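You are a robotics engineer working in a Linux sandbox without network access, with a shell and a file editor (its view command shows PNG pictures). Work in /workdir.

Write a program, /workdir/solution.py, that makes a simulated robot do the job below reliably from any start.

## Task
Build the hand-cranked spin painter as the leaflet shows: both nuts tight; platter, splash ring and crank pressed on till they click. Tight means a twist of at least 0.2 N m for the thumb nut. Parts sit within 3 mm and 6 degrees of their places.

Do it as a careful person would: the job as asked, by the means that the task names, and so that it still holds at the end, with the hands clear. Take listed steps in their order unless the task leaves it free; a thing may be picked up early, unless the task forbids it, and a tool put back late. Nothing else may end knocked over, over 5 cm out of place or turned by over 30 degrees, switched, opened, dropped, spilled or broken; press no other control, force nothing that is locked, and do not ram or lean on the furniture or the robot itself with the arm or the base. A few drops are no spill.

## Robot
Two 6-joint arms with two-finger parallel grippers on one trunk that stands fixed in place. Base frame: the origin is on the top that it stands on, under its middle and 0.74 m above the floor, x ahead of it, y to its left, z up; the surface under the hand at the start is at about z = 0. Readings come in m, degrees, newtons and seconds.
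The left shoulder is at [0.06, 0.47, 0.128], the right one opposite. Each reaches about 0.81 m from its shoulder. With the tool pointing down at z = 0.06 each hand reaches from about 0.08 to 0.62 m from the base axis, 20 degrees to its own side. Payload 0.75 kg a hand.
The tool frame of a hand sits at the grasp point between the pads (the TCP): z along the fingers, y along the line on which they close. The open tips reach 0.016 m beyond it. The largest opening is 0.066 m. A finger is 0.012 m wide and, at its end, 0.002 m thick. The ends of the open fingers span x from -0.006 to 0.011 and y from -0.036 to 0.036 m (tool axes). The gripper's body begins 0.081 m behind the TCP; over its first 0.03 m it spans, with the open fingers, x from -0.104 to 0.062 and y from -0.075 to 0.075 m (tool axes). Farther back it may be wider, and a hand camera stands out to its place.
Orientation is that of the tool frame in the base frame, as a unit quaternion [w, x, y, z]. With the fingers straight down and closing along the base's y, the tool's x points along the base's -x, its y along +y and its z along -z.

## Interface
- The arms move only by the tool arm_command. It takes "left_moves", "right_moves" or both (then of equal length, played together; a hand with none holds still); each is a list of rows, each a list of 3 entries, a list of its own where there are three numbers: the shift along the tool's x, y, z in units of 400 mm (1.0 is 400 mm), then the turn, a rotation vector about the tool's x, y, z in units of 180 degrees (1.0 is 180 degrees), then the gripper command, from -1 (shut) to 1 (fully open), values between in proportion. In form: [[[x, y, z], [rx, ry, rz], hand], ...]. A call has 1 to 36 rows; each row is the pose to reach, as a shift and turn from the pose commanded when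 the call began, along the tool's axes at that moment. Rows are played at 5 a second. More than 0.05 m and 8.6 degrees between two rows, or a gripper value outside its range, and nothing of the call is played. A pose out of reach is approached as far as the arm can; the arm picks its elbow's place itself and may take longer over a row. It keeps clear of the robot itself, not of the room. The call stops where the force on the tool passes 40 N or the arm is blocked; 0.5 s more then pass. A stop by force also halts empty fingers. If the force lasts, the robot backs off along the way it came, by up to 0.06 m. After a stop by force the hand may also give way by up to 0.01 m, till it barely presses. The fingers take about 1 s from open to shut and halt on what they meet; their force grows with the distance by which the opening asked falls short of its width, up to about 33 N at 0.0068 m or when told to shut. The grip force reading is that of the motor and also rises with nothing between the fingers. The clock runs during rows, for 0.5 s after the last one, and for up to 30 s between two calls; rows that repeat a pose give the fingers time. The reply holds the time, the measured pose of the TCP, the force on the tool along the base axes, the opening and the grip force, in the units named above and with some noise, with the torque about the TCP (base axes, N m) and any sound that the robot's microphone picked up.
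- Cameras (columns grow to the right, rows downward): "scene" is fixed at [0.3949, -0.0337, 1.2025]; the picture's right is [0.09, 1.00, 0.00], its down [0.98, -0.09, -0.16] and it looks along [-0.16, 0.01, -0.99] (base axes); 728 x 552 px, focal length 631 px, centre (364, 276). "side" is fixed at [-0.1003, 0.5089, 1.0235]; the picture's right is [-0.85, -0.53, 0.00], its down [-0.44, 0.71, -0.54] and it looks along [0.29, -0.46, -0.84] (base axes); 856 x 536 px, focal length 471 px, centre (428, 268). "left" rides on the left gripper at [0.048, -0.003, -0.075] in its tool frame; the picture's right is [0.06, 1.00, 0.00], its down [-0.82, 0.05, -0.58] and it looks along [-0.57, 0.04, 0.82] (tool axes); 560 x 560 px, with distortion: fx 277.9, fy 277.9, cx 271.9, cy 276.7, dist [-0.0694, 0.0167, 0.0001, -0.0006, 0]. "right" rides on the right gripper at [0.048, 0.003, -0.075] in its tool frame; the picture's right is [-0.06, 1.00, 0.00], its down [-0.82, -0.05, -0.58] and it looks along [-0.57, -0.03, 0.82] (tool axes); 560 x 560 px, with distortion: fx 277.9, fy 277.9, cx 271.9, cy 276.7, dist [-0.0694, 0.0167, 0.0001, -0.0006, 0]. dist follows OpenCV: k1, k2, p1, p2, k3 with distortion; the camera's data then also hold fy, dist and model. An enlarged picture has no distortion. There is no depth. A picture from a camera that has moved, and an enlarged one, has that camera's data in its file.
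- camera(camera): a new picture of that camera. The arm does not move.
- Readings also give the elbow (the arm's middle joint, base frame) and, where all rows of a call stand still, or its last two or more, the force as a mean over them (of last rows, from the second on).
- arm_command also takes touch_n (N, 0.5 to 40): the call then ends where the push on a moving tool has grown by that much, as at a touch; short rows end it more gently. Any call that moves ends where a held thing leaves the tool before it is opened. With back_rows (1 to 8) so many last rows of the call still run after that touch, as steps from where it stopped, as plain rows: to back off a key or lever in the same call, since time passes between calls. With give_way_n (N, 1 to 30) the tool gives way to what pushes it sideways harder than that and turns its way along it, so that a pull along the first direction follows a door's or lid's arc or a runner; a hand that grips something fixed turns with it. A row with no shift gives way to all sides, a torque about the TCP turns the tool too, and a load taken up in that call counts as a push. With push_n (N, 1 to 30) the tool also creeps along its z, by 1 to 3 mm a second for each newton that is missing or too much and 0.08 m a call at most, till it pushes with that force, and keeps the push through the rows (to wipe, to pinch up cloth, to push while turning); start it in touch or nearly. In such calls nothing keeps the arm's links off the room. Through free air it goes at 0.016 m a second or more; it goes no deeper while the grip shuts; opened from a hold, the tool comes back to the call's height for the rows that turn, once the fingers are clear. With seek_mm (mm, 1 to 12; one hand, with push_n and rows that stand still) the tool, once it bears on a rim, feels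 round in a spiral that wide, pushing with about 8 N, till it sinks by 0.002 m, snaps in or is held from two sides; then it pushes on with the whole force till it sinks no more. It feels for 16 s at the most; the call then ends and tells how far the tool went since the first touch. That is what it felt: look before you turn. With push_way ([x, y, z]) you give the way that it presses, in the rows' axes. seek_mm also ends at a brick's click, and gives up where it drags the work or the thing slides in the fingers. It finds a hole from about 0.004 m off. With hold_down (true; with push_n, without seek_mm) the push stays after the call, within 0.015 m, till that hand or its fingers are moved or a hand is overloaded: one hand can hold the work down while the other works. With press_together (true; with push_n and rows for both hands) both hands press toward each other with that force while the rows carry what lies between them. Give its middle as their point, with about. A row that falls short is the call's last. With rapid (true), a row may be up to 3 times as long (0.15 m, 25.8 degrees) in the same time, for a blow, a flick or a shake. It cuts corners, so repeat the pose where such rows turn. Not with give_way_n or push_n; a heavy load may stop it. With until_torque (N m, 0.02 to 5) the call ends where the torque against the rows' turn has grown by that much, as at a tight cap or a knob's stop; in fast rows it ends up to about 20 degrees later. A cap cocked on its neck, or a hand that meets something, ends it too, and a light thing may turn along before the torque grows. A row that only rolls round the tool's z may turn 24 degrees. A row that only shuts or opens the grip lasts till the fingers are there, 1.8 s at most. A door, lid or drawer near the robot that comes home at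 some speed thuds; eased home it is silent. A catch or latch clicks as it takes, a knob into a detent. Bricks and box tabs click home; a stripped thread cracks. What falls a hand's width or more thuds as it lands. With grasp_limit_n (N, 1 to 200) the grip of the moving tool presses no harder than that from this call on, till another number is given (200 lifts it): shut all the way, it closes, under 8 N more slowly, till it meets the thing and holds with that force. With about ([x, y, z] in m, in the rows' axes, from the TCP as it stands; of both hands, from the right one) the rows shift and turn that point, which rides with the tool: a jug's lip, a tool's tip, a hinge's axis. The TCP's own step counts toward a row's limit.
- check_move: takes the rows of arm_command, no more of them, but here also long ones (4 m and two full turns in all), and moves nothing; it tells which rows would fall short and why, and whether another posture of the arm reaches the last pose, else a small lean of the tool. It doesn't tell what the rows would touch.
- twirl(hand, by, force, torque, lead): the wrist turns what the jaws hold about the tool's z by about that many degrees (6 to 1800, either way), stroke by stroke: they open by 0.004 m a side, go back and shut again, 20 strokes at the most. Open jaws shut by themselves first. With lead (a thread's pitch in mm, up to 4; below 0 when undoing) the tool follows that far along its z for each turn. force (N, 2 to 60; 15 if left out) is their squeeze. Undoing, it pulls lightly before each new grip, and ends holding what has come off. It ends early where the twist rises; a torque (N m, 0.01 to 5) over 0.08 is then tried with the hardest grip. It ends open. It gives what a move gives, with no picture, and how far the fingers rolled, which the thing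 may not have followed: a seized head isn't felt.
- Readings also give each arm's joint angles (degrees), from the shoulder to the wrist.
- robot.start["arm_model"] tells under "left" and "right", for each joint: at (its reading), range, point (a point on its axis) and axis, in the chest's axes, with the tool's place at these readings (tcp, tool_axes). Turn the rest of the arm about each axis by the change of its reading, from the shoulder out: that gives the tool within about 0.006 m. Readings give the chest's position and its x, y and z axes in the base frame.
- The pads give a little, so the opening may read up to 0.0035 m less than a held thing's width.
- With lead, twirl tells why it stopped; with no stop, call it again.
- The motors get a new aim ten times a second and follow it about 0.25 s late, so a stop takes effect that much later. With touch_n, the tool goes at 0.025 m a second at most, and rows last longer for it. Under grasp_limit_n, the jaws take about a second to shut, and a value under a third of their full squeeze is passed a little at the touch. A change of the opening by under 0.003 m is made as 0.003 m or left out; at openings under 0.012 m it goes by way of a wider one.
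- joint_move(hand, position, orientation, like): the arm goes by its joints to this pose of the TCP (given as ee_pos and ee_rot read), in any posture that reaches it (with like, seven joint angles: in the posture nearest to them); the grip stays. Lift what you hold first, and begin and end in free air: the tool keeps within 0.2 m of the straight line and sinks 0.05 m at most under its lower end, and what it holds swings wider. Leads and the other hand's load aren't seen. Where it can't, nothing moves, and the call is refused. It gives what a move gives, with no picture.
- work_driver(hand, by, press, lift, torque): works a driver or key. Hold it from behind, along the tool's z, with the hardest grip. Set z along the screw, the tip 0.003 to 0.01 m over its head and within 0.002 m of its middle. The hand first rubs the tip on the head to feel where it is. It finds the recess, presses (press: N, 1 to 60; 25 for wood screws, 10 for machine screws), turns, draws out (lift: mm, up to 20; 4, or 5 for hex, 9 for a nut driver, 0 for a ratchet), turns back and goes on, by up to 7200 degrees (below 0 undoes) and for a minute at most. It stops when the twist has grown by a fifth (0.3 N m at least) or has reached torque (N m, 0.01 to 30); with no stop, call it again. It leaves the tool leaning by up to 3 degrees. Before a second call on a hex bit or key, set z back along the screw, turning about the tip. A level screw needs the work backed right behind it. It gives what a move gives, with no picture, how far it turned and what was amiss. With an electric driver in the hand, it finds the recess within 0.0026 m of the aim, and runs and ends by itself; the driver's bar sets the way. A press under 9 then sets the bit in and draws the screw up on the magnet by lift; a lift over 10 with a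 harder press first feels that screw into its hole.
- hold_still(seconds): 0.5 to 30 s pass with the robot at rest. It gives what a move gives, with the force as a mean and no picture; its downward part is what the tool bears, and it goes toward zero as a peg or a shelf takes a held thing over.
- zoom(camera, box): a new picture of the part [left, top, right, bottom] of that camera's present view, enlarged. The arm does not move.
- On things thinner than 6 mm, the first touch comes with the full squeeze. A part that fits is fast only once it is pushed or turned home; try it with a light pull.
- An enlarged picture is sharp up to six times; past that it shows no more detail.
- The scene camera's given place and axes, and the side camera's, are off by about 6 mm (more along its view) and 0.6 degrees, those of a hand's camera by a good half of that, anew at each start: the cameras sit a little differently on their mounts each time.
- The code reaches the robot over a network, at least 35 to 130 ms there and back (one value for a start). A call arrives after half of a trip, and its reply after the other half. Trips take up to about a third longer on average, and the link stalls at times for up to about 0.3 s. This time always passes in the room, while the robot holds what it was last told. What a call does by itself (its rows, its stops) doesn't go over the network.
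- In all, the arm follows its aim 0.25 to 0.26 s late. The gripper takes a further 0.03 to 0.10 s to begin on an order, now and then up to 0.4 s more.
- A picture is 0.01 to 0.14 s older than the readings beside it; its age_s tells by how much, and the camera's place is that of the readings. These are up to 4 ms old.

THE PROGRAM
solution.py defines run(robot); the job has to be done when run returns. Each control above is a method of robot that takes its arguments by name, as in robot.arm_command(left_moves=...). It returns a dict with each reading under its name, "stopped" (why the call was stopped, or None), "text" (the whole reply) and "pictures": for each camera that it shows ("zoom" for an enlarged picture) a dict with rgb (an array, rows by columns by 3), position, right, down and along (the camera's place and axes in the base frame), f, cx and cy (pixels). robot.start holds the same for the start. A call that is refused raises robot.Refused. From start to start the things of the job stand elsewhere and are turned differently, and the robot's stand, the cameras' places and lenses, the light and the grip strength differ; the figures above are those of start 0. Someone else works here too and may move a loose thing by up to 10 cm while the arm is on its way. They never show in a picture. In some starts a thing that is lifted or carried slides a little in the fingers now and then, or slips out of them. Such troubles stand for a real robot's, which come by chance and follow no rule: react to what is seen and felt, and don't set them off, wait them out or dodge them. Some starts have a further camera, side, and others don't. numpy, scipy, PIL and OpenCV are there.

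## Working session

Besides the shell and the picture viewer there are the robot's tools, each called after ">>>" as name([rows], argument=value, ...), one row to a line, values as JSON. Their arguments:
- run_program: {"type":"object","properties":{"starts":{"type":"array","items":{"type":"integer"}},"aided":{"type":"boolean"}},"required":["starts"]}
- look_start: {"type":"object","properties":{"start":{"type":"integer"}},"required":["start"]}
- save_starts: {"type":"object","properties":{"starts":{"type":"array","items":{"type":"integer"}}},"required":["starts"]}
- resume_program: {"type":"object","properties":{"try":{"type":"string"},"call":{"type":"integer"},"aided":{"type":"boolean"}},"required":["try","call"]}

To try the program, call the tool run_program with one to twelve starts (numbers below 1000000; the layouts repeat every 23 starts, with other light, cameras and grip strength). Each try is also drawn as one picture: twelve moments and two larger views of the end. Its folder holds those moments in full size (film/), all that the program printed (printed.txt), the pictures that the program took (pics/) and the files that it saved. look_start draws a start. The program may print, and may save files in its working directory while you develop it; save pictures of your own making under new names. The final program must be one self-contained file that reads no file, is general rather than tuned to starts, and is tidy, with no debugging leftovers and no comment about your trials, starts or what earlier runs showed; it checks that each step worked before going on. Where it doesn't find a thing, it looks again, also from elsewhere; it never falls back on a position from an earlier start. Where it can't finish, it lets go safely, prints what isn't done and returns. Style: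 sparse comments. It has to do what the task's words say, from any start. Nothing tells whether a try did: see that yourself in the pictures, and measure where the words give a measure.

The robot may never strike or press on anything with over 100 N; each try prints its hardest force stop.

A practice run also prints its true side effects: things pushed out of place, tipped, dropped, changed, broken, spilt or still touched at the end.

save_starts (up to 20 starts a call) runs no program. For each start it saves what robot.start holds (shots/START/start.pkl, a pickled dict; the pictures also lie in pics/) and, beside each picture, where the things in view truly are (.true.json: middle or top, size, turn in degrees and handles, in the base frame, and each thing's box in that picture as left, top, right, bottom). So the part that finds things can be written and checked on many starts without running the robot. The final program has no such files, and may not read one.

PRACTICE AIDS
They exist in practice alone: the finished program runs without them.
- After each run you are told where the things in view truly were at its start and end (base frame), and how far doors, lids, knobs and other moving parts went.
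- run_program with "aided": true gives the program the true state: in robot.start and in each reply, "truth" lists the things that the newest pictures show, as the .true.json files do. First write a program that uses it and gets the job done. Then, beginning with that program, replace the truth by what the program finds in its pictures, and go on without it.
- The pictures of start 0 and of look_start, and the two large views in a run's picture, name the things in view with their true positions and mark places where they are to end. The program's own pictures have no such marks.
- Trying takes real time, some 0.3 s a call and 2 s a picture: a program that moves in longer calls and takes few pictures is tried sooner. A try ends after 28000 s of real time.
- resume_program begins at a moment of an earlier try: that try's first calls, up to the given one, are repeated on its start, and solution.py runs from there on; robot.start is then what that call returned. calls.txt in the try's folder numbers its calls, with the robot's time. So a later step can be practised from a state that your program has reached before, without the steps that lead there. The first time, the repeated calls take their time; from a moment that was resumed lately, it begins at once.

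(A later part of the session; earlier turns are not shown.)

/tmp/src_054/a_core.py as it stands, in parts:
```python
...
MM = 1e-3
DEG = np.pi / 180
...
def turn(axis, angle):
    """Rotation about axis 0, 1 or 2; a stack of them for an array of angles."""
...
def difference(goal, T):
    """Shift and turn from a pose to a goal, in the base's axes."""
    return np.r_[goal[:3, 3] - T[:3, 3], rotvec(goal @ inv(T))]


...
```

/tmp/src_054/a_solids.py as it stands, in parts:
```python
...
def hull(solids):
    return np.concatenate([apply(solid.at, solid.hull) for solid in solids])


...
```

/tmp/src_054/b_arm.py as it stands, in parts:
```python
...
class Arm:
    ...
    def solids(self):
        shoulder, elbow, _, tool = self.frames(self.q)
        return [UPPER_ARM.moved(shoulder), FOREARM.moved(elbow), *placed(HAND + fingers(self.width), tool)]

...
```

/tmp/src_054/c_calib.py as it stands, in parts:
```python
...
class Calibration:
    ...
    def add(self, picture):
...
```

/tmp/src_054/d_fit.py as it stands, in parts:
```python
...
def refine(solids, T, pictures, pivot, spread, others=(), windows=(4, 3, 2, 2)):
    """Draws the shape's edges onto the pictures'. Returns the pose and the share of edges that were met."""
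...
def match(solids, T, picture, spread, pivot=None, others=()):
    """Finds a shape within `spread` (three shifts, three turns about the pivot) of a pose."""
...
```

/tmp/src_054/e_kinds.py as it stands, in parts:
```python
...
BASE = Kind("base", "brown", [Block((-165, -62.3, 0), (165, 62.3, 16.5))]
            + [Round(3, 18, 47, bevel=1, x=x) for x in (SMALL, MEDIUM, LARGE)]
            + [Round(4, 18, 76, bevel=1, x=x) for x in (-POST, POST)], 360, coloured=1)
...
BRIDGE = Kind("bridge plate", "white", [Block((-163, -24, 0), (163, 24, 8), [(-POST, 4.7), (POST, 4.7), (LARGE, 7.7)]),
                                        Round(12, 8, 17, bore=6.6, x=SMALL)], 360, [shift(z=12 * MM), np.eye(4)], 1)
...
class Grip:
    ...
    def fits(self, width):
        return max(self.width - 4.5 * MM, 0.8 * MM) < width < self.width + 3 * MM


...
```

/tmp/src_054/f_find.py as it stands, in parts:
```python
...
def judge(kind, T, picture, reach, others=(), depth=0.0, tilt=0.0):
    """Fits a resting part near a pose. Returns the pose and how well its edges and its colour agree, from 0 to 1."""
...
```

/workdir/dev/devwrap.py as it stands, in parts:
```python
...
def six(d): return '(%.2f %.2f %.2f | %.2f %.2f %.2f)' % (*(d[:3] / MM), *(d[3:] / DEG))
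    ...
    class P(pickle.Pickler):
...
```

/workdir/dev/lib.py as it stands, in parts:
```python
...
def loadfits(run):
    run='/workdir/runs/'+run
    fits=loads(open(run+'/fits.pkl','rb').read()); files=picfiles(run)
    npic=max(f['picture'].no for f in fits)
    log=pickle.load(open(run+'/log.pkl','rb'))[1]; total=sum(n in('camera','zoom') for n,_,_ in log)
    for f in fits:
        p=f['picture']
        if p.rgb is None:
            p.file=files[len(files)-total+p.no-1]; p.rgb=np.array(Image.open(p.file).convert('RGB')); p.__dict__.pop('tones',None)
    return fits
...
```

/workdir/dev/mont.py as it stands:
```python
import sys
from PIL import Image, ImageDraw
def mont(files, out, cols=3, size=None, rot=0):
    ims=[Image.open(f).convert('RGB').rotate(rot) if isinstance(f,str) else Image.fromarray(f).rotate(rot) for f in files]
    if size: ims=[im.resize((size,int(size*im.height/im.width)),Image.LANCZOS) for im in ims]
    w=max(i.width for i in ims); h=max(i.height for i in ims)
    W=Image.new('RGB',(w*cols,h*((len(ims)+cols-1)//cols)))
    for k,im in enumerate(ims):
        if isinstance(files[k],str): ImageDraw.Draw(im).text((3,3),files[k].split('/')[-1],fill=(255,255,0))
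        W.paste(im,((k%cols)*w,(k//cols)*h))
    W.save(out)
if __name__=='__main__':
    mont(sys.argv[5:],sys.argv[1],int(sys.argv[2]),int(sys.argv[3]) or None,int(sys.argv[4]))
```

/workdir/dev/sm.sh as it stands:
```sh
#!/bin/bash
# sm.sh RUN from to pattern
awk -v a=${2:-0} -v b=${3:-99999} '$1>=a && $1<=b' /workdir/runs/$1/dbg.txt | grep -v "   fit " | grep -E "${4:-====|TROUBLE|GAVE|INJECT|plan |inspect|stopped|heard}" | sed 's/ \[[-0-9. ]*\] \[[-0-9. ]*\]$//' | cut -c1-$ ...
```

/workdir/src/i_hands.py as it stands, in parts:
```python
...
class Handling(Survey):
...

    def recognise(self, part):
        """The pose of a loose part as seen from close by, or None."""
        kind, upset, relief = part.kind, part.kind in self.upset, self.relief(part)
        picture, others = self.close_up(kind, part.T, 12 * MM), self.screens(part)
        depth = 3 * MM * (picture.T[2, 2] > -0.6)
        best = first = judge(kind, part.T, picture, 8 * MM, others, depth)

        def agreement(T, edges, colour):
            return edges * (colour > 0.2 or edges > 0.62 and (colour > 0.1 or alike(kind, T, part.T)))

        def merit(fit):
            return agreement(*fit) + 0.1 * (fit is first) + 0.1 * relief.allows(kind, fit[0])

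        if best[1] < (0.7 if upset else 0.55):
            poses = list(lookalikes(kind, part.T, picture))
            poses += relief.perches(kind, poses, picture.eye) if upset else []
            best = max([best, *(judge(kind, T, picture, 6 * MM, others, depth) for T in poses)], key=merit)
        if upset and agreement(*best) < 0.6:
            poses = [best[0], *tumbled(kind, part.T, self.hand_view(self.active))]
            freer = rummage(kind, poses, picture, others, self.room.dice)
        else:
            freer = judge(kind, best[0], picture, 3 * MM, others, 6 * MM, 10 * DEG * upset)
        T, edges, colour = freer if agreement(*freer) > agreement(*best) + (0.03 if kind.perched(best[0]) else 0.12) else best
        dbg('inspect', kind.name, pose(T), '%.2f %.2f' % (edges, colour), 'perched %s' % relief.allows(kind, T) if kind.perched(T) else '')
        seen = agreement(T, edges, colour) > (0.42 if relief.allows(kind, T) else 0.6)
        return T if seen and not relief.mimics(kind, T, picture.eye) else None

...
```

```bash
cd /workdir; cat src/f_find.py; cat dev/devwrap.py; ls runs/054_start16 | head -30
```

```text
# ---------------------------------------------------------------- finding parts

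# Brightness, red over green and green over blue, as logarithms against the table: middle and tolerance.
PAINTS = {
    "table": ((-0.1, 0.0, 0.0), (0.7, 0.1, 0.12)),
    "white": ((0.1, -0.15, -0.26), (0.7, 0.13, 0.15)),
    "cream": ((0.1, -0.13, -0.22), (0.7, 0.13, 0.13)),
    "black": ((-1.1, -0.11, -0.2), (0.85, 0.14, 0.17)),
    "sheen": ((-0.6, -0.14, -0.25), (1.1, 0.14, 0.18)),
    "brown": ((-0.65, 0.05, -0.13), (0.55, 0.13, 0.13)),
    "brass": ((-0.2, 0.03, 0.5), (0.9, 0.3, 0.36)),
    "bronze": ((-1.2, 0.12, 0.5), (0.6, 0.25, 0.35)),
    "yellow": ((-0.25, 0.0, 0.95), (0.8, 0.22, 0.5)),
    "red": ((-0.55, 0.72, -0.25), (0.8, 0.35, 0.25)),
    "blue": ((-0.75, -0.47, -0.57), (0.9, 0.28, 0.28)),
    "pink": ((-0.2, 0.33, -0.42), (0.8, 0.27, 0.22)),
    "green": ((-0.6, -0.42, 0.15), (0.9, 0.28, 0.28)),
}
WORK_AREA = np.array([[-0.14, -0.76], [0.74, 0.62]])


def table_tone(picture):
    spots = np.mgrid[0:0.5:0.01, -0.5:0.5:0.01, 0:1].reshape(3, -1).T
    tones = sample(picture.tones, picture.project(spots[in_sight(picture, spots, picture.blinds)]))
    return np.median(tones[(tones[:, 0] - tones[:, 2] > 0.15) & (tones[:, 1] > np.log(80))], 0)


def painted(picture, paint, points=None):
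    """Where a picture has a paint's colour: at these points, or as a mask."""
    tones = picture.tones if points is None else sample(picture.tones, picture.project(points))
    middle, tolerance = np.float32(PAINTS[paint])
    mix = np.float32([[1 / 3, 1, 0], [1 / 3, -1, 1], [1 / 3, 0, -1]])
    return ((((tones - picture.table) @ mix - middle) / tolerance) ** 2).sum(-1) < 1


def colour_share(kind, T, picture, others=()):
    points = np.concatenate([apply(T @ solid.at, solid.core) for solid in kind.coloured])
    knob = placed(kind.solids[len(kind.coloured):], T) if kind is CRANK else []
    seen = in_sight(picture, points, [*others, *picture.blinds, *knob])
    return np.any([painted(picture, paint, points[seen]) for paint in kind.paints], 0).mean() if seen.sum() > 3 else 0.0


def patches(mask, least):
    contours, nesting = cv2.findContours(mask.astype(np.uint8), cv2.RETR_CCOMP, cv2.CHAIN_APPROX_SIMPLE)
    return [c for k, c in enumerate(contours) if nesting[0, k, 3] < 0 and cv2.contourArea(c) > least]


def blobs(picture, paint):
    """Outlines of the patches of a paint, and of the lumps into which they part at their necks."""
    mask = cv2.morphologyEx(painted(picture, paint).astype(np.uint8), cv2.MORPH_OPEN, np.ones((2, 2), np.uint8))
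    wholes = patches(mask, 30)
    depth = cv2.distanceTransform(cv2.fillPoly(mask, wholes, 1), cv2.DIST_L2, 5)
    found = [cv2.convexHull(c).astype(np.float32) for c in wholes]
    for neck in (2, 4, 8, 14, 24, 40):
        lumps = patches(depth > neck, neck)
        for whole in wholes:
            own = [c for c in lumps if cv2.pointPolygonTest(whole, c[0, 0].tolist(), False) >= 0]
            if len(own) > 1:
                found += [cv2.convexHull(np.float32(c + circle(neck, 12)).reshape(-1, 2)) for c in own]
        wholes = lumps
    return found


def centroid(polygon):
    m = cv2.moments(polygon)
    return np.array([m["m10"], m["m01"]]) / max(m["m00"], 1e-9)


def guesses(kind, rests, blob, picture, count=6):
    """Poses in which a part would look about like this patch of colour."""
    area, middle = cv2.contourArea(blob), centroid(blob)
    found = []
    for rest in rests:
        points = apply(rest, kind.coloured_hull)
        height = points[:, 2].mean()
        spot = picture.ground(middle, height)[0] * (1, 1, 0)
        if np.any(spot[:2] < WORK_AREA[0]) or np.any(spot[:2] > WORK_AREA[1]):
            continue
        span = kind.period if abs(rest[2, 2]) > 0.97 else 2 * np.pi
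        trials = []
        for yaw in np.arange(0, span, 7.5 * DEG) if span > np.pi / 4 else [0.0]:
            T = shift(*spot) @ turn(2, yaw) @ shift(*-points.mean(0)[:2])
            shape = cv2.convexHull(picture.project(apply(T, points)).astype(np.float32))
            own, off = cv2.contourArea(shape), middle - centroid(shape)
            if not 0.15 < area / (own + 1) < 4:
                break
            both = cv2.intersectConvexConvex(shape + np.float32(off), blob)[0]
            T[:2, 3] += (spot - picture.ground(middle - off, height)[0])[:2]
            trials.append((both / (own + area - both), T @ rest))
        found += [trial for k, trial in enumerate(trials)
                  if trial[0] >= max(0.45, trials[k - 1][0], trials[(k + 1) % len(trials)][0])]
    found.sort(key=lambda trial: -trial[0])
    return [T for share, T in found[:count] if share > found[0][0] - 0.15]


def upright(T):
    return T[2, 2] > 0.97


def judge(kind, T, picture, reach, others=(), depth=0.0, tilt=0.0):
    """Fits a resting part near a pose. Returns the pose and how well its edges and its colour agree, from 0 to 1."""
    if kind.perched(T):
        depth, tilt = max(depth, 4 * MM * (norm(T[:3, 3] - picture.eye) < 0.3)), tilt or 10 * DEG
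    level = abs(T[2, 2]) > 0.7
    swing = kind.period / 2 if level and kind.period < 2 else (10 if kind.radius > 0.1 else 16) * DEG
    tilts = np.minimum(tilt, 20 * MM / np.ptp(kind.hull, axis=0)[1::-1])
    T, edges = match(kind.solids, T, picture, [reach, reach, depth, *tilts, swing], T if level and tilt else None, others)
    if len(others):
        shown, whole = (len(outline(placed(kind.solids, T), picture, covers)[0]) for covers in (others, ()))
        edges *= min(1.0, 2.5 * shown / (whole + 1))
    return T, edges, colour_share(kind, T, picture, others)


class Relief:
    """The upper faces of some parts, storey by storey, for working out how a dropped part would lie on them."""

    FLOORS = np.array([0, 18, 40, 61, 90]) * MM
    CEILINGS = np.array([15, 34, 57, 88, 140]) * MM
    CELL = 2.5 * MM

    def __init__(self, parts):
        self.parts = parts

    def maps(self):
        maps = np.zeros((len(self.FLOORS), 500, 700))
        for part in self.parts:
            points = apply(part.T, part.kind.surface)
            points = points[np.all([solid.distance(points + 2 * MM * UP) > 0.2 * MM for solid in part.solids], 0)]
            for heights, ceiling in zip(maps, self.CEILINGS):
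                np.maximum.at(heights, self.cells(points), points[:, 2] * (points[:, 2] < ceiling))
        return maps

    def allows(self, kind, T):
        """Whether a part can lie at this pose: neither in the air nor inside something."""
        if not kind.perched(T):
            return True
        points = apply(T, kind.surface[::3])
        gaps = [solid.distance(points).min() for part in self.parts for solid in part.solids]
        return abs(min([points[:, 2].min(), *gaps])) < 5 * MM

    def mimics(self, kind, T, eye):
        """Whether a perched part would, from the eye, just cover a known one of its colour and about its size."""
        ray = unit(apply(T, kind.middle) - eye)
        return kind.perched(T) and any(
            norm(np.cross(apply(part.T, part.kind.middle) - eye, ray)) < kind.radius for part in self.parts
            if part.kind.paints == kind.paints and 0.5 < part.kind.radius / kind.radius < 2
            and (part.fitted or part.kind is not kind))

    def cells(self, points):
        return tuple(((points[:, :2] - WORK_AREA[0] + 0.1) / self.CELL).astype(int).clip(0, (499, 699)).T)

    def perches(self, kind, poses, eye):
        """Poses on top of other things in which a part is seen from the eye about where it is at one of these."""
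        found = []
        for T, (floor, heights) in itertools.product(poses, zip(self.FLOORS, self.maps)):
            U, ray, rise = T, apply(T, kind.middle) - eye, floor - apply(T, kind.hull)[:, 2].min()
            for _ in range(5):
                U = shift(*ray * rise / ray[2]) @ U
                middle = apply(U, kind.middle)
                points = apply(U, kind.middle + (kind.surface - kind.middle) * (0.94, 0.94, 1))
                needs = np.c_[(points - middle)[:, :2], heights[self.cells(points)] - points[:, 2]]
                planes = ConvexHull(needs, qhull_options="QJ").equations
                planes = planes[planes[:, 2] >= min(0.2, planes[:, 2].max())]
                plane = planes[(planes[:, 3] / planes[:, 2]).argmax()]
                U, rise = nudge(shift(*middle), [0, 0, 0, *0.8 * np.cross(UP, plane[:3])]) @ U, -plane[3] / plane[2]
            if kind.perched(U) and norm(rotvec(U @ inv(T))) < 50 * DEG and not any(alike(kind, U, V) for V in found):
                found.append(U)
        return found


def sightings(picture, kinds, upset, screens, relief, hints):
    """Parts that a picture shows: by their patches of colour, and by their edges alone near some hinted poses."""
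    found = {paint: blobs(picture, paint) for paint in {paint for kind in kinds for paint in kind.paints}}
    for kind in kinds:
        starts = [(T, 16 * MM) for T in hints.get(kind, ())]
        for blob in itertools.chain(*map(found.get, kind.paints)):
            poses = guesses(kind, kind.rests + kind.falls * (kind in upset), blob, picture)
            poses += relief.perches(kind, poses, picture.eye) if kind in upset else []
            starts += [(T, 4 * MM + 0.12 * kind.radius) for T in poses]
        for guess, reach in starts:
            whole = in_sight(picture, apply(guess, kind.coloured_hull), [*screens, *picture.blinds]).mean()
            sharp = 2 * kind.radius * picture.f / norm(guess[:3, 3] - picture.eye)
            if whole > 0.7 and sharp > 13:
                T, edges, colour = judge(kind, guess, picture, reach, screens if whole < 1 else ())
                score = edges * min(1.0, colour / 0.7)
                if score > 0.3 and relief.allows(kind, T) and not relief.mimics(kind, T, picture.eye):
                    yield kind, T, score * min(1.0, sharp / 30)


def tumbled(kind, T, picture):
    """Poses, of any tilt and height, that fit a patch of colour about where a picture shows a part at T."""
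    spot = tuple(picture.project(apply(T, kind.middle)))
    near = [blob for paint in kind.paints for blob in blobs(picture, paint) if cv2.pointPolygonTest(blob, spot, True) > -15]
    spins = (0, 90, 180, 270) if kind.period > np.pi else (0,)
    rests = [shift(z=floor * MM) @ kind.toppled(tilt, spin)
             for tilt in range(0, 91 if kind in TWO_FACED else 181, 15) for spin in spins for floor in range(0, 70, 9)]
    return [U for blob in sorted(near, key=cv2.contourArea)[-3:] for U in guesses(kind, rests, blob, picture, 12)]


def rummage(kind, poses, picture, others, dice):
    """Fits a part that may lie anyhow: round after round, the best fits so far are jolted and fitted again."""
    fits = []
    for _ in range(8):
        fits += [judge(kind, T, picture, 3 * MM, others, 4 * MM, 5 * DEG) for T in poses]
        fits.sort(key=lambda fit: -fit[1] * (fit[2] > 0.2))
        if fits[0][1] > 0.65:
            break
        poses = [nudge(T @ shift(*kind.middle), jolt * (MM, MM, 2 * MM, 5 * DEG, 5 * DEG, 12 * DEG)) @ T
                 for T, _, _ in fits[:5] for jolt in dice.normal(size=(3, 6))]
    return fits[0]


def lookalikes(kind, T, picture):
    """All resting poses in which a part covers the same spot of a picture as it does at T."""
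    middle = kind.hull.mean(0)
    uv = picture.project(apply(T, middle))
    for rest in kind.rests + kind.falls:
        for yaw in np.arange(0, kind.period or 1 if abs(rest[2, 2]) > 0.97 else 2 * np.pi, 24 * DEG):
            turned = apply(turn(2, yaw) @ rest, middle)
            yield flat(*picture.ground(uv, turned[2])[0] - turned, yaw) @ rest


def alike(kind, a, b):
    turned = wrap(yaw_of(a) - yaw_of(b), kind.period) if kind.period > np.pi / 4 else 0
    return norm(a[:3, 3] - b[:3, 3]) < 7 * MM and a[:3, 2] @ b[:3, 2] > 0.97 and abs(turned) < 20 * DEG


def ranked(seen):
    """The sightings, best first, each scored together with those that agree with it."""
    scored = []
    for kind, T, score in seen:
        support = sorted((s for other, U, s in seen if other is kind and alike(kind, T, U)), reverse=True)
        scored.append((kind, T, score + 0.25 * sum(support[1:4])))
    return sorted(scored, key=lambda sighting: -sighting[2])


def find_leaflet(pictures):
    """The foot of the leaflet: the pose at which the pictures show the sheet's outline, with paper inside it."""
    sheet = apply(turn(1, 30 * DEG), np.mgrid[0:1, -0.2:0.201:0.02, 0.01:0.3:0.02].reshape(3, -1).T)

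    def merit(T, picture):
        points = apply(T, sheet)
        seen = in_sight(picture, points, picture.blinds)
        paper = (painted(picture, "white", points) * 1.0 - painted(picture, "table", points)) @ seen / len(sheet)
        return refine(LEAFLET, T, [picture], T, np.array([0.01, 0.01, 0, 0, 0, DEG]))[1] * seen.mean() + 0.4 * paper

    starts = np.mgrid[0.4:0.66:0.05, -0.3:0.25:0.06, 0:1].reshape(3, -1).T
    fits = [match(LEAFLET, shift(*start), pictures[0], [0.035, 0.04, 0, 0, 0, 4 * DEG])[0] for start in starts]
    return max(fits, key=lambda T: sum(merit(T, picture) for picture in pictures))

import pickle, time, sys, os, io, base64, zlib, traceback
np.set_printoptions(precision=2, suppress=True, linewidth=220)
_LOGF = None
_R = None
def dbg(*a):
    global _LOGF
    if _LOGF is None: _LOGF = open('dbg.txt', 'w')
    print(f'{_R.n if _R else 0:4d}', *a, file=_LOGF, flush=True)
def pose(T): return '[%.1f %.1f %.1f | %.1f tilt %.1f]' % (*(T[:3, 3] / MM), yaw_of(T) / DEG, np.arccos(np.clip(T[2, 2], -1, 1)) / DEG)
def six(d): return '(%.2f %.2f %.2f | %.2f %.2f %.2f)' % (*(d[:3] / MM), *(d[3:] / DEG))
def _named():
    out = {'K:' + k: v for k, v in globals().items() if isinstance(v, Kind)}
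    out.update({'S:%d' % i: s for i, s in enumerate(SEATS)})
    out.update({'G:%s:%d' % (k.name, i): g for k, gs in GRIPS.items() for i, g in enumerate(gs)})
    out.update({'C:' + k: v for k, v in globals().items() if isinstance(v, type) and v.__module__ == Kind.__module__})
    out['robot'] = _R
    return out
def dumps(obj):
    ids = {id(v): k for k, v in _named().items() if v is not None}
    class P(pickle.Pickler):
        def persistent_id(s, o):
            if isinstance(o, np.ndarray) and o.ndim == 3 and o.shape[0] > 200 and o.shape[1] > 200: return 'none'
            return ids.get(id(o))
    f = io.BytesIO(); P(f).dump(obj); return zlib.compress(f.getvalue())
def loads(b):
    named = _named()
    class U(pickle.Unpickler):
        def persistent_load(s, k): return named.get(k)
    return U(io.BytesIO(zlib.decompress(b))).load()
class Recorder:
    def __init__(s, robot):
        global _R
        _R = s
        s._r, s.start, s.Refused, s.log, s.n, s.npic = robot, robot.start, robot.Refused, [], 0, 0
        s.t = 0; s.fits = []; s.truths = []
    def __getattr__(s, name):
        def call(**kw):
            s.n += 1
            r = getattr(s._r, name)(**kw)
            s.t = r.get('time', s.t)
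            if name in ('camera', 'zoom'):
                s.npic += 1
                if 'truth' in r: s.truths.append((s.n, s.npic, r['truth']))
            s.log.append((name, kw, {k: v for k, v in r.items() if k not in ('pictures', 'truth')}))
            ex = [x for x in r['text'].split('\n') if not x.startswith(('left_', 'right_', 'chest', 'time', 'left joints', 'right joints', 'taken', 'hardest', 'stops so')) and 'of its own' not in x]
            if ex and name not in ('camera', 'zoom', 'check_move'): dbg(f'   [{name}]', ' | '.join(ex)[:400])
            return r
        return call
    def save(s):
        pickle.dump(({k: v for k, v in s.start.items() if k != 'pictures'}, s.log), open('log.pkl', 'wb'))
        pickle.dump(s.truths, open('truths.pkl', 'wb'))
        open('fits.pkl', 'wb').write(dumps(s.fits))
def checkpoint(ws, tag):
    views, links = ws.calibration.views, ws.calibration.links
    ws.calibration.views, ws.calibration.links = [], []
    open(f'ck_{tag}_{_R.n}.pkl', 'wb').write(dumps(ws))
    ws.calibration.views, ws.calibration.links = views, links
_pic_init = Picture.__init__
def _pi(self, *a):
    _pic_init(self, *a); self.no = _R.npic if _R else 0; self.call = _R.n if _R else 0
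Picture.__init__ = _pi
_match = match
def match(solids, T, picture, spread, pivot=None, others=()):
    out = _match(solids, T, picture, spread, pivot, others)
    f = sys._getframe(1); names = []
    while f: names.append(f.f_code.co_name); f = f.f_back
    if _R and 'sightings' not in names:
        bare = copy.copy(picture); bare.rgb = None; bare.__dict__.pop('tones', None)
        if 'find_work' in names: return out
        _R.fits.append(dict(by=names[:3], solids=solids, T=T, picture=bare, spread=spread, pivot=pivot, others=others, out=out))
        dbg('      fit', len(_R.fits) - 1, names[0] if names[0] != 'judge' else names[1], 'pic', picture.no, six(difference(out[0], T)), '%.2f' % out[1])
    return out
calls.txt
ck_0_165.pkl
ck_x_492.pkl
dbg.txt
film
film.png
fits.pkl
log.pkl
pics
printed.txt
solution.py
truths.pkl
```

```bash
cd /workdir/dev; ./sm.sh 054_start16 0 900 "====|TROUBLE|GAVE|plan |inspect|track|sight|base|find_work" 170 | head -50; grep -n "fit " ../runs/054_start16/dbg.txt | head -12 | cut -c1-200
```

```text
 165 base [286.9 -308.6 0.0 | 91.9 tilt 0.0] 0.85
 165 ==== seat 0 axle collar real 366 clock 185.1
 165 plan axle collar [213.3 -594.0 0.0 | 0.0 tilt 0.0] direct right 0.0 0.0 0.0
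 168 sight (-0.28 -1.65 0.00 | 0.00 0.00 0.00) 0.17
 168 TROUBLE the place of the axle collar is not seen 
 171 find_work (-0.76 -0.42 0.00 | 0.00 0.00 0.57) 0.50 0.50
 186 plan axle collar [422.7 -668.9 0.0 | 0.0 tilt 0.0] direct right 0.0 0.0 0.0
 189 sight (-1.97 -2.41 0.00 | 0.00 0.00 0.00) 0.13
 189 TROUBLE the place of the axle collar is not seen 
 192 find_work (1.18 -0.67 0.00 | 0.00 0.00 -0.19) 0.50 0.50
 207 plan axle collar [177.4 -365.7 0.0 | 0.0 tilt 0.0] direct right 0.0 0.0 0.0
 210 sight (0.89 0.14 0.00 | 0.00 0.00 -0.00) 0.72
 212 inspect axle collar [177.4 -365.3 0.0 | 0.0 tilt 0.0] 0.84 1.00 
 224 TROUBLE the base was not where it had been seen 
 239 find_work (0.54 6.73 0.00 | 0.00 0.00 -0.26) 0.53 0.53
 263 plan axle collar [422.7 -668.9 0.0 | 0.0 tilt 0.0] direct right 0.0 0.0 0.0
 265 TROUBLE the base was not where it had been seen 
 268 find_work (-0.19 7.17 0.00 | 0.00 0.00 -0.08) 0.52 0.52
 285 TROUBLE the base was not where it had been seen 
 288 find_work (0.03 0.18 0.00 | 0.00 0.00 0.02) 0.51 0.51
 312 plan axle collar [213.3 -594.0 0.0 | 0.0 tilt 0.0] direct right 0.0 0.0 0.0
 315 sight (-2.12 -2.30 0.00 | 0.00 0.00 0.00) 0.08
 315 TROUBLE the place of the axle collar is not seen 
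 318 find_work (1.21 -0.61 0.00 | 0.00 0.00 -0.53) 0.50 0.50
 341 TROUBLE the base was not where it had been seen 
 344 find_work (0.73 -0.56 0.00 | 0.00 0.00 -0.17) 0.51 0.51
 368 plan axle collar [213.3 -594.1 0.0 | 0.0 tilt 0.0] direct right 0.1 0.0 0.0
 371 sight (-0.46 -0.06 0.00 | 0.00 0.00 0.00) 0.71
 374 inspect axle collar [213.8 -593.9 2.1 | 0.0 tilt 0.9] 0.81 1.00 
 385 TROUBLE the base was not where it had been seen 
 399 find_work (-0.17 6.77 0.00 | 0.00 0.00 0.08) 0.53 0.53
 416 TROUBLE the base was not where it had been seen 
 419 find_work (-0.04 0.19 0.00 | 0.00 0.00 0.01) 0.51 0.51
 436 TROUBLE the base was not where it had been seen 
 439 find_work (0.03 0.05 0.00 | 0.00 0.00 -0.06) 0.50 0.50
 463 plan axle collar [422.7 -668.9 0.0 | 0.0 tilt 0.0] direct right 1.3 0.0 1.3
 465 TROUBLE the base was not where it had been seen 
 468 find_work (0.80 -0.82 0.00 | 0.00 0.00 -0.22) 0.50 0.50
 491 TROUBLE the base was not where it had been seen 
 491 GAVE UP
1:  19       fit 0 find_leaflet pic 1 (36.26 28.79 0.00 | 0.00 0.00 2.09) 0.34
2:  19       fit 1 find_leaflet pic 1 (33.54 -28.47 0.00 | 0.00 0.00 0.44) 0.31
3:  19       fit 2 find_leaflet pic 1 (-24.99 -44.06 0.00 | 0.00 0.00 3.78) 0.27
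4:  19       fit 3 find_leaflet pic 1 (30.96 -20.10 0.00 | 0.00 0.00 0.91) 0.24
5:  19       fit 4 find_leaflet pic 1 (29.82 2.45 0.00 | 0.00 0.00 0.75) 0.25
6:  19       fit 5 find_leaflet pic 1 (27.55 -4.46 0.00 | 0.00 0.00 1.44) 0.31
7:  19       fit 6 find_leaflet pic 1 (26.84 14.53 0.00 | 0.00 0.00 1.49) 0.35
8:  19       fit 7 find_leaflet pic 1 (23.00 29.59 0.00 | 0.00 0.00 0.06) 0.40
9:  19       fit 8 find_leaflet pic 1 (24.30 -30.89 0.00 | 0.00 0.00 -1.08) 0.39
10:  19       fit 9 find_leaflet pic 1 (25.97 -1.40 0.00 | 0.00 0.00 -1.23) 0.45
11:  19       fit 10 find_leaflet pic 1 (-15.17 28.58 0.00 | 0.00 0.00 2.83) 0.35
12:  19       fit 11 find_leaflet pic 1 (-16.70 -5.27 0.00 | 0.00 0.00 3.07) 0.38
```

```bash
cd /workdir/dev; export PYTHONPATH=.:$PYTHONPATH; cat > o1.py <<'EOF'
from lib import *
import sys
from multiprocessing import Pool
def one(run):
    try: fits=loadfits(run)
    except Exception as e: return run+' '+repr(e)[:50]
    out=[]; seen=set()
    for i,f in enumerate(fits):
        if f['by'][0]=='track' and len(f['solids'])==6 and f['picture'].no not in seen and f['by'][1]=='sight':
            p=f['picture']; seen.add(p.no); row=[]
            for way in (0,np.pi):
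                T,s=match(BASE.solids,f['T']@turn(2,way),p,[6*MM,6*MM,0,0,0,1.5*DEG],None,f['others'])
                pins=[refine([pin],T,[p],T,np.array([MM,MM,0,0,0,0]),f['others'])[1] for pin in BASE.solids[1:4]]
                U,s2=match(BASE.solids[1:4],T,p,[2*MM,2*MM,0,0,0,0.5*DEG],None,f['others'])
                row.append('%.2f pins %.2f (%s)'%(s,s2,' '.join('%.2f'%x for x in pins)))
            out.append(run+' %d  '%p.call+' | '.join(row))
            if len(out)>(5 if '16' in run else 0): break
    return '\n'.join(out)
runs=[os.path.basename(r) for r in sorted(glob.glob('/workdir/runs/0[45][0-9]_*')) if r.split('/')[-1][:3] in ('047','048','050','054') and os.path.exists(r+'/fits.pkl')]
with Pool(6) as P:
    for r in P.map(one,runs): print(r)
EOF
nproc; time python o1.py
```

```text
2
047_start23 71  0.65 pins 0.55 (0.65 0.46 0.00) | 0.53 pins 0.35 (0.00 0.00 0.32)
047_start24 70  0.71 pins 0.70 (0.70 0.69 0.00) | 0.49 pins 0.35 (0.00 0.00 0.34)
047_start25 71  0.65 pins 0.60 (0.72 0.48 0.00) | 0.66 pins 0.71 (0.00 0.00 0.71)
047_start26 70  0.73 pins 0.73 (0.59 0.87 0.00) | 0.52 pins 0.58 (0.00 0.00 0.58)
047_start27 70  0.61 pins 0.52 (0.60 0.45 0.00) | 0.59 pins 0.61 (0.00 0.00 0.59)
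047_start29 157  0.70 pins 0.65 (0.67 0.65 0.00) | 0.51 pins 0.66 (0.00 0.00 0.66)
048_start29 140  0.72 pins 0.69 (0.72 0.66 0.00) | 0.55 pins 0.71 (0.00 0.00 0.72)
048_start48 66  0.56 pins 0.56 (0.62 0.47 0.00) | 0.25 pins 0.16 (0.00 0.09 0.14)
048_start51 103  0.63 pins 0.54 (0.62 0.46 0.00) | 0.29 pins 0.15 (0.00 0.02 0.07)
048_start53 141  0.65 pins 0.57 (0.62 0.53 0.00) | 0.24 pins 0.11 (0.00 0.05 0.08)
048_start55 103  0.57 pins 0.54 (0.58 0.50 0.00) | 0.52 pins 0.52 (0.00 0.08 0.59)
048_start56 137  0.71 pins 0.66 (0.66 0.67 0.00) | 0.45 pins 0.37 (0.00 0.08 0.67)
050_start50 105  0.66 pins 0.56 (0.65 0.48 0.00) | 0.44 pins 0.20 (0.00 0.05 0.14)
050_start52 161  0.65 pins 0.56 (0.68 0.45 0.00) | 0.50 pins 0.36 (0.00 0.00 0.26)
050_start54 162  0.71 pins 0.65 (0.63 0.69 0.00) | 0.44 pins 0.41 (0.00 0.87 0.28)
050_start57 162  0.64 pins 0.57 (0.53 0.62 0.00) | 0.40 pins 0.27 (0.00 0.29 0.14)
050_start69 71  0.62 pins 0.58 (0.68 0.50 0.00) | 0.51 pins 0.66 (0.00 0.00 0.66)
050_start70 71  0.67 pins 0.63 (0.67 0.58 0.00) | 0.48 pins 0.35 (0.00 0.00 0.01)
054_start12 120  0.71 pins 0.64 (0.67 0.62 0.00) | 0.25 pins 0.14 (0.00 0.10 0.12)
054_start13 71  0.68 pins 0.60 (0.61 0.58 0.00) | 0.47 pins 0.20 (0.00 0.00 0.06)
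054_start14 164  0.60 pins 0.56 (0.61 0.53 0.00) | 0.20 pins 0.09 (0.00 0.04 0.05)
054_start15 123  0.65 pins 0.58 (0.65 0.51 0.00) | 0.49 pins 0.27 (0.00 0.00 0.05)
054_start16 167  0.43 pins 0.23 (0.18 0.01 0.66) | 0.69 pins 0.63 (0.70 0.63 0.59)
054_start16 188  0.52 pins 0.13 (0.16 0.00 0.00) | 0.66 pins 0.56 (0.00 0.00 0.56)
054_start16 209  0.46 pins 0.46 (0.65 0.02 0.73) | 0.64 pins 0.62 (0.73 0.53 0.65)
054_start16 265  0.38 pins 0.43 (0.62 0.03 0.73) | 0.64 pins 0.65 (0.73 0.63 0.61)
054_start16 314  0.38 pins 0.44 (0.67 0.08 0.00) | 0.70 pins 0.67 (0.00 0.00 0.66)
054_start16 370  0.42 pins 0.32 (0.64 0.04 0.00) | 0.69 pins 0.61 (0.00 0.59 0.64)
054_start17 158  0.65 pins 0.58 (0.54 0.63 0.00) | 0.37 pins 0.30 (0.00 0.04 0.55)
real	1m16.844s
user	2m22.029s
sys	0m7.965s
```

```bash
cd /workdir/dev; export PYTHONPATH=.:$PYTHONPATH; cat > o2.py <<'EOF'
from lib import *
import sys
from multiprocessing import Pool
def one(run):
    try: fits=loadfits(run)
    except Exception as e: return run+' '+repr(e)[:50]
    out=[]; seen=set()
    for i,f in enumerate(fits):
        if 'recognise' in f['by'] and len(f['solids'])==2 and hull(f['solids'])[:,0].max()>0.15 and f['picture'].no not in seen:
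            p=f['picture']; seen.add(p.no); row=[]
            for way in (0,np.pi):
                T,s,c=judge(BRIDGE,f['T']@turn(2,way),p,8*MM,f['others'])
                b=refine(BRIDGE.solids[1:],T,[p],T,np.array([MM,MM,0,0,0,0]),f['others'])[1]
                row.append('%.2f boss %.2f %s'%(s,b,six(difference(T,f['T']@turn(2,way)))))
            out.append(run+' %d  '%p.call+' | '.join(row))
    return '\n'.join(out)
runs=[os.path.basename(r) for r in sorted(glob.glob('/workdir/runs/0[45][0-9]_*')) if r.split('/')[-1][:3] in ('047','048','050','054') and os.path.exists(r+'/fits.pkl')]
with Pool(2) as P:
    for r in P.map(one,runs): print(r)
EOF
time python o2.py | sed 's/ 0.00 | 0.00 0.00//g; s/-0.00/0.00/g'; grep -n "def tool_pose" -A8 ../src/*.py; grep -n "^PINCH" ../src/*.py
```

```text
054_start12 489  0.53 boss 0.23 (-0.04 -0.80 -0.06) | 0.87 boss 0.80 (-0.22 -0.46 0.02)
054_start12 638  0.50 boss 0.07 (-0.33 -1.30 0.17) | 0.86 boss 0.79 (-0.38 -0.93 0.12)
054_start12 667  0.84 boss 0.06 (0.12 5.44 -2.94 | 0.78 -12.34 -0.02) | 0.84 boss 0.03 (0.13 5.44 -2.94 | 0.76 -12.28 -0.02)
054_start12 695  0.84 boss 0.06 (-0.04 -0.01 -0.83 | -0.12 -1.19 -0.05) | 0.84 boss 0.04 (-0.04 -0.01 -0.83 | -0.12 -1.19 -0.05)
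054_start12 723  0.72 boss 0.04 (0.63 -6.57 -1.75 | 0.39 -3.17 0.06) | 0.72 boss 0.02 (0.63 -6.57 -1.75 | 0.38 -3.19 0.06)
054_start12 751  0.93 boss 0.01 (0.29 -2.65 1.13 | -0.26 0.71 -0.03) | 0.93 boss 0.02 (0.28 -2.65 1.17 | -0.28 0.72 -0.04)
054_start12 779  0.75 boss 0.01 (-0.88 -6.00 1.81 | -0.13 2.45 0.03) | 0.75 boss 0.03 (-0.87 -5.98 1.79 | -0.13 2.42 0.02)
054_start12 807  0.87 boss 0.01 (0.15 0.01 -1.91 | 0.14 -3.24 -0.04) | 0.87 boss 0.04 (0.15 0.01 -1.91 | 0.17 -3.24 -0.04)
054_start12 837  0.56 boss 0.04 (-0.57 -0.32 0.08) | 0.86 boss 0.82 (-0.54 -0.57 0.10)
054_start12 923  0.45 boss 0.15 (-0.36 -0.33 -0.05) | 0.80 boss 0.67 (-0.47 -0.62 0.01)
054_start12 1088  0.56 boss 0.04 (-0.58 0.06 -0.02) | 0.86 boss 0.84 (-0.41 -0.86 0.01)
054_start12 1167  0.46 boss 0.08 (-0.31 -0.81 0.18) | 0.81 boss 0.68 (-0.30 -0.83 0.18)
054_start13 491  0.85 boss 0.81 (0.65 -0.51 -0.05) | 0.50 boss 0.23 (0.55 -0.81 0.03)
054_start14 636  0.82 boss 0.80 (0.40 0.16 0.44) | 0.49 boss 0.03 (0.40 -0.70 0.46)
054_start15 467  0.82 boss 0.77 (0.16 0.45 0.06) | 0.56 boss 0.06 (0.10 0.72 0.06)

054_start17 508  0.53 boss 0.23 (-0.22 -1.75 -0.08) | 0.80 boss 0.78 (-0.40 -0.56 0.03)
054_start17 589  0.28 boss 0.27 (-6.47 11.07 -0.36) | 0.25 boss 0.25 (-5.95 3.04 -0.02)
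054_start17 622  0.49 boss 0.07 (0.06 -2.27 0.11) | 0.80 boss 0.70 (0.08 -1.93 0.10)
054_start17 652  0.87 boss 0.85 (-0.47 0.66 0.00 | 0.00 0.00 -0.16) | 0.57 boss 0.02 (-0.50 0.46 0.00 | 0.00 0.00 -0.14)
../src/a_core.py:98:def tool_pose(p, yaw, pitch=0.0):
../src/a_core.py-99-    """Fingers down, camera looking towards yaw, fingers leaning that way by pitch."""
../src/a_core.py-100-    return flat(*p, yaw) @ turn(1, np.pi - pitch)
../src/a_core.py-101-
../src/a_core.py-102-
../src/a_core.py-103-class Picture:
../src/a_core.py-104-    """A picture with its lens and the camera's pose."""
../src/a_core.py-105-
../src/a_core.py-106-    def __init__(self, data, source):
../src/b_arm.py:4:PINCH = shift(3.5 * MM, 0, 16.5 * MM)
real	1m12.572s
user	2m11.106s
sys	0m5.137s
```

```bash
cd /workdir/dev; ./sm.sh 054_start12 480 1300 "====|TROUBLE|GAVE|plan |inspect|check" 150 | head -60; grep -n " 667 .*fit" ../runs/054_start12/dbg.txt | head -3
```

```text
 485 check long spacer (0.11 -0.58 -0.30 | 0.00 0.00 -0.00) 0.83 1.00 excess -0.3
 485 ==== seat 8 bridge plate real 863 clock 474.3
 485 plan bridge plate [415.5 -180.3 12.0 | 90.1 tilt 0.0] direct right 0.9 0.9 0.0
 489 inspect bridge plate [415.4 -181.1 12.0 | 90.1 tilt 0.0] 0.53 0.94 
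 594 TROUBLE the hand met something on its way down 
 628 check bridge plate (-0.13 -0.07 -8.32 | 0.54 0.00 5.95) 0.26 0.11 excess -6.8
 631 check bridge plate (-1.20 1.10 -10.48 | -1.09 0.02 5.40) 0.22 0.14 excess -7.4
 634 check bridge plate (-0.03 -0.14 -3.36 | -1.90 -0.26 -0.03) 0.22 0.06 excess 2.2
 634 plan bridge plate [416.0 -178.3 12.0 | 90.1 tilt 0.0] direct right 1.9 0.5 1.4
 639 inspect bridge plate [415.9 -98.4 19.7 | -89.7 tilt 170.8] 0.68 0.78 perched True
 639 TROUBLE the bridge plate lies otherwise than it had seemed 
 659 check bridge plate (1.05 0.12 -2.76 | 0.41 0.11 7.15) 0.25 0.10 excess -1.5
 662 check bridge plate (0.06 0.03 26.34 | 0.69 0.14 7.43) 0.27 0.11 excess 28.4
 665 check bridge plate (0.06 -0.14 -7.98 | 3.25 0.22 -2.71) 0.26 0.00 excess 1.4
 667 inspect bridge plate [416.0 -93.0 16.8 | -89.8 tilt 176.8] 0.84 0.79 perched True
 667 TROUBLE the bridge plate lies otherwise than it had seemed 
 687 check bridge plate (0.92 -0.99 -2.35 | -1.47 0.18 8.60) 0.20 0.11 excess 1.9
 690 check bridge plate (-0.06 0.11 -7.98 | 2.79 0.12 -0.73) 0.22 0.16 excess 0.0
 693 check bridge plate (0.85 0.06 -2.32 | -1.67 -0.11 6.86) 0.20 0.11 excess 2.4
 695 inspect bridge plate [416.0 -93.0 16.0 | -89.9 tilt 175.6] 0.84 0.71 perched False
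 695 TROUBLE no hand can bring the bridge plate 
 715 check bridge plate (0.16 -0.10 -7.23 | -0.73 -0.30 6.42) 0.24 0.12 excess -5.0
 718 check bridge plate (-0.01 1.09 -8.10 | -3.81 0.17 0.81) 0.24 0.00 excess 2.8
 721 check bridge plate (-0.05 0.01 -10.76 | 4.06 -0.11 -3.05) 0.16 0.00 excess 0.8
 723 inspect bridge plate [416.6 -99.5 14.2 | -89.8 tilt 172.5] 0.72 0.62 perched False
 723 TROUBLE no hand can bring the bridge plate 
 743 check bridge plate (0.02 0.25 -7.74 | 2.68 -0.06 0.25) 0.20 0.00 excess -0.1
 746 check bridge plate (-0.95 0.22 -3.05 | 0.57 0.07 5.05) 0.27 0.10 excess -1.4
 749 check bridge plate (1.21 -0.06 -4.04 | -3.78 0.24 7.13) 0.20 0.06 excess 6.8
 751 inspect bridge plate [416.9 -102.2 15.3 | -89.8 tilt 173.2] 0.93 0.83 perched False
 751 TROUBLE no hand can bring the bridge plate 
 771 check bridge plate (-1.10 1.06 -10.05 | 5.95 -0.98 -0.31) 0.25 0.00 excess 7.2
 774 check bridge plate (-0.20 0.94 -6.24 | -0.25 -0.07 -0.12) 0.29 0.13 excess -5.5
 777 check bridge plate (0.10 0.01 16.54 | 2.77 0.22 7.25) 0.27 0.20 excess 24.5
 779 inspect bridge plate [416.0 -108.6 18.5 | -89.8 tilt 179.1] 0.81 0.78 perched True
 779 TROUBLE no hand can bring the bridge plate 
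 799 check bridge plate (-0.09 -0.03 -7.57 | -2.95 -0.19 0.10) 0.25 0.17 excess 0.9
 802 check bridge plate (-0.27 0.01 -7.99 | 2.83 -0.29 0.69) 0.20 0.16 excess 0.2
 805 check bridge plate (-0.32 0.88 -11.15 | 4.83 -0.63 -1.70) 0.18 0.00 excess 2.8
 807 inspect bridge plate [416.2 -108.6 16.6 | -89.8 tilt 175.9] 0.87 0.76 perched True
 807 TROUBLE no hand can bring the bridge plate 
 827 check bridge plate (1.21 0.10 32.19 | -0.81 0.14 0.07) 0.33 0.06 excess 34.6
 830 check bridge plate (0.28 0.07 -4.70 | 2.66 0.23 3.07) 0.26 0.13 excess 3.0
 833 check bridge plate (-0.09 -0.02 -6.77 | -2.44 -0.43 -6.10) 0.22 0.00 excess 0.3
 833 plan bridge plate [416.0 -178.3 12.0 | 90.1 tilt 0.0] direct right 9.3 0.0 9.3
 838 inspect bridge plate [415.4 -178.6 12.0 | 90.2 tilt 0.0] 0.56 0.94 
 881 TROUBLE the hand met something on its way down 
 913 check bridge plate (-1.00 -0.01 -1.84 | 1.48 0.09 6.02) 0.15 0.08 excess 2.4
 916 check bridge plate (-1.05 -0.10 20.29 | 0.49 3.39 15.85) 0.29 0.07 excess 24.2
 919 check bridge plate (-1.14 0.00 -4.24 | 3.31 0.10 2.23) 0.17 0.00 excess 5.2
 919 plan bridge plate [415.9 -183.1 12.0 | 90.5 tilt 0.0] direct right 9.5 1.1 8.5
 924 inspect bridge plate [415.5 -183.5 12.0 | 90.5 tilt 0.0] 0.45 0.94 
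1045 TROUBLE the bridge plate does not go on 
1078 check bridge plate (0.99 -1.15 -4.26 | -2.73 0.20 7.97) 0.18 0.12 excess 3.6
1081 check bridge plate (0.15 -1.05 -8.90 | -1.19 0.57 6.78) 0.20 0.14 excess -5.3
1084 check bridge plate (0.15 0.03 7.44 | 0.60 3.03 -13.25) 0.22 0.00 excess 9.3
1084 plan bridge plate [416.6 -180.8 12.0 | 90.9 tilt 0.0] direct right 10.4 0.5 9.9
1089 inspect bridge plate [416.0 -180.7 12.0 | 90.9 tilt 0.0] 0.56 0.94 
1124 TROUBLE the hand met something on its way down 
1157 check bridge plate (-0.27 0.18 4.13 | -0.33 -0.24 2.77) 0.20 0.06 excess 5.2
915: 667       fit 448 recognise pic 255 (0.12 5.44 -2.94 | 0.78 -12.34 -0.02) 0.84
916: 667       fit 449 recognise pic 255 (0.04 0.00 -0.53 | 0.03 -1.24 0.02) 0.86
```

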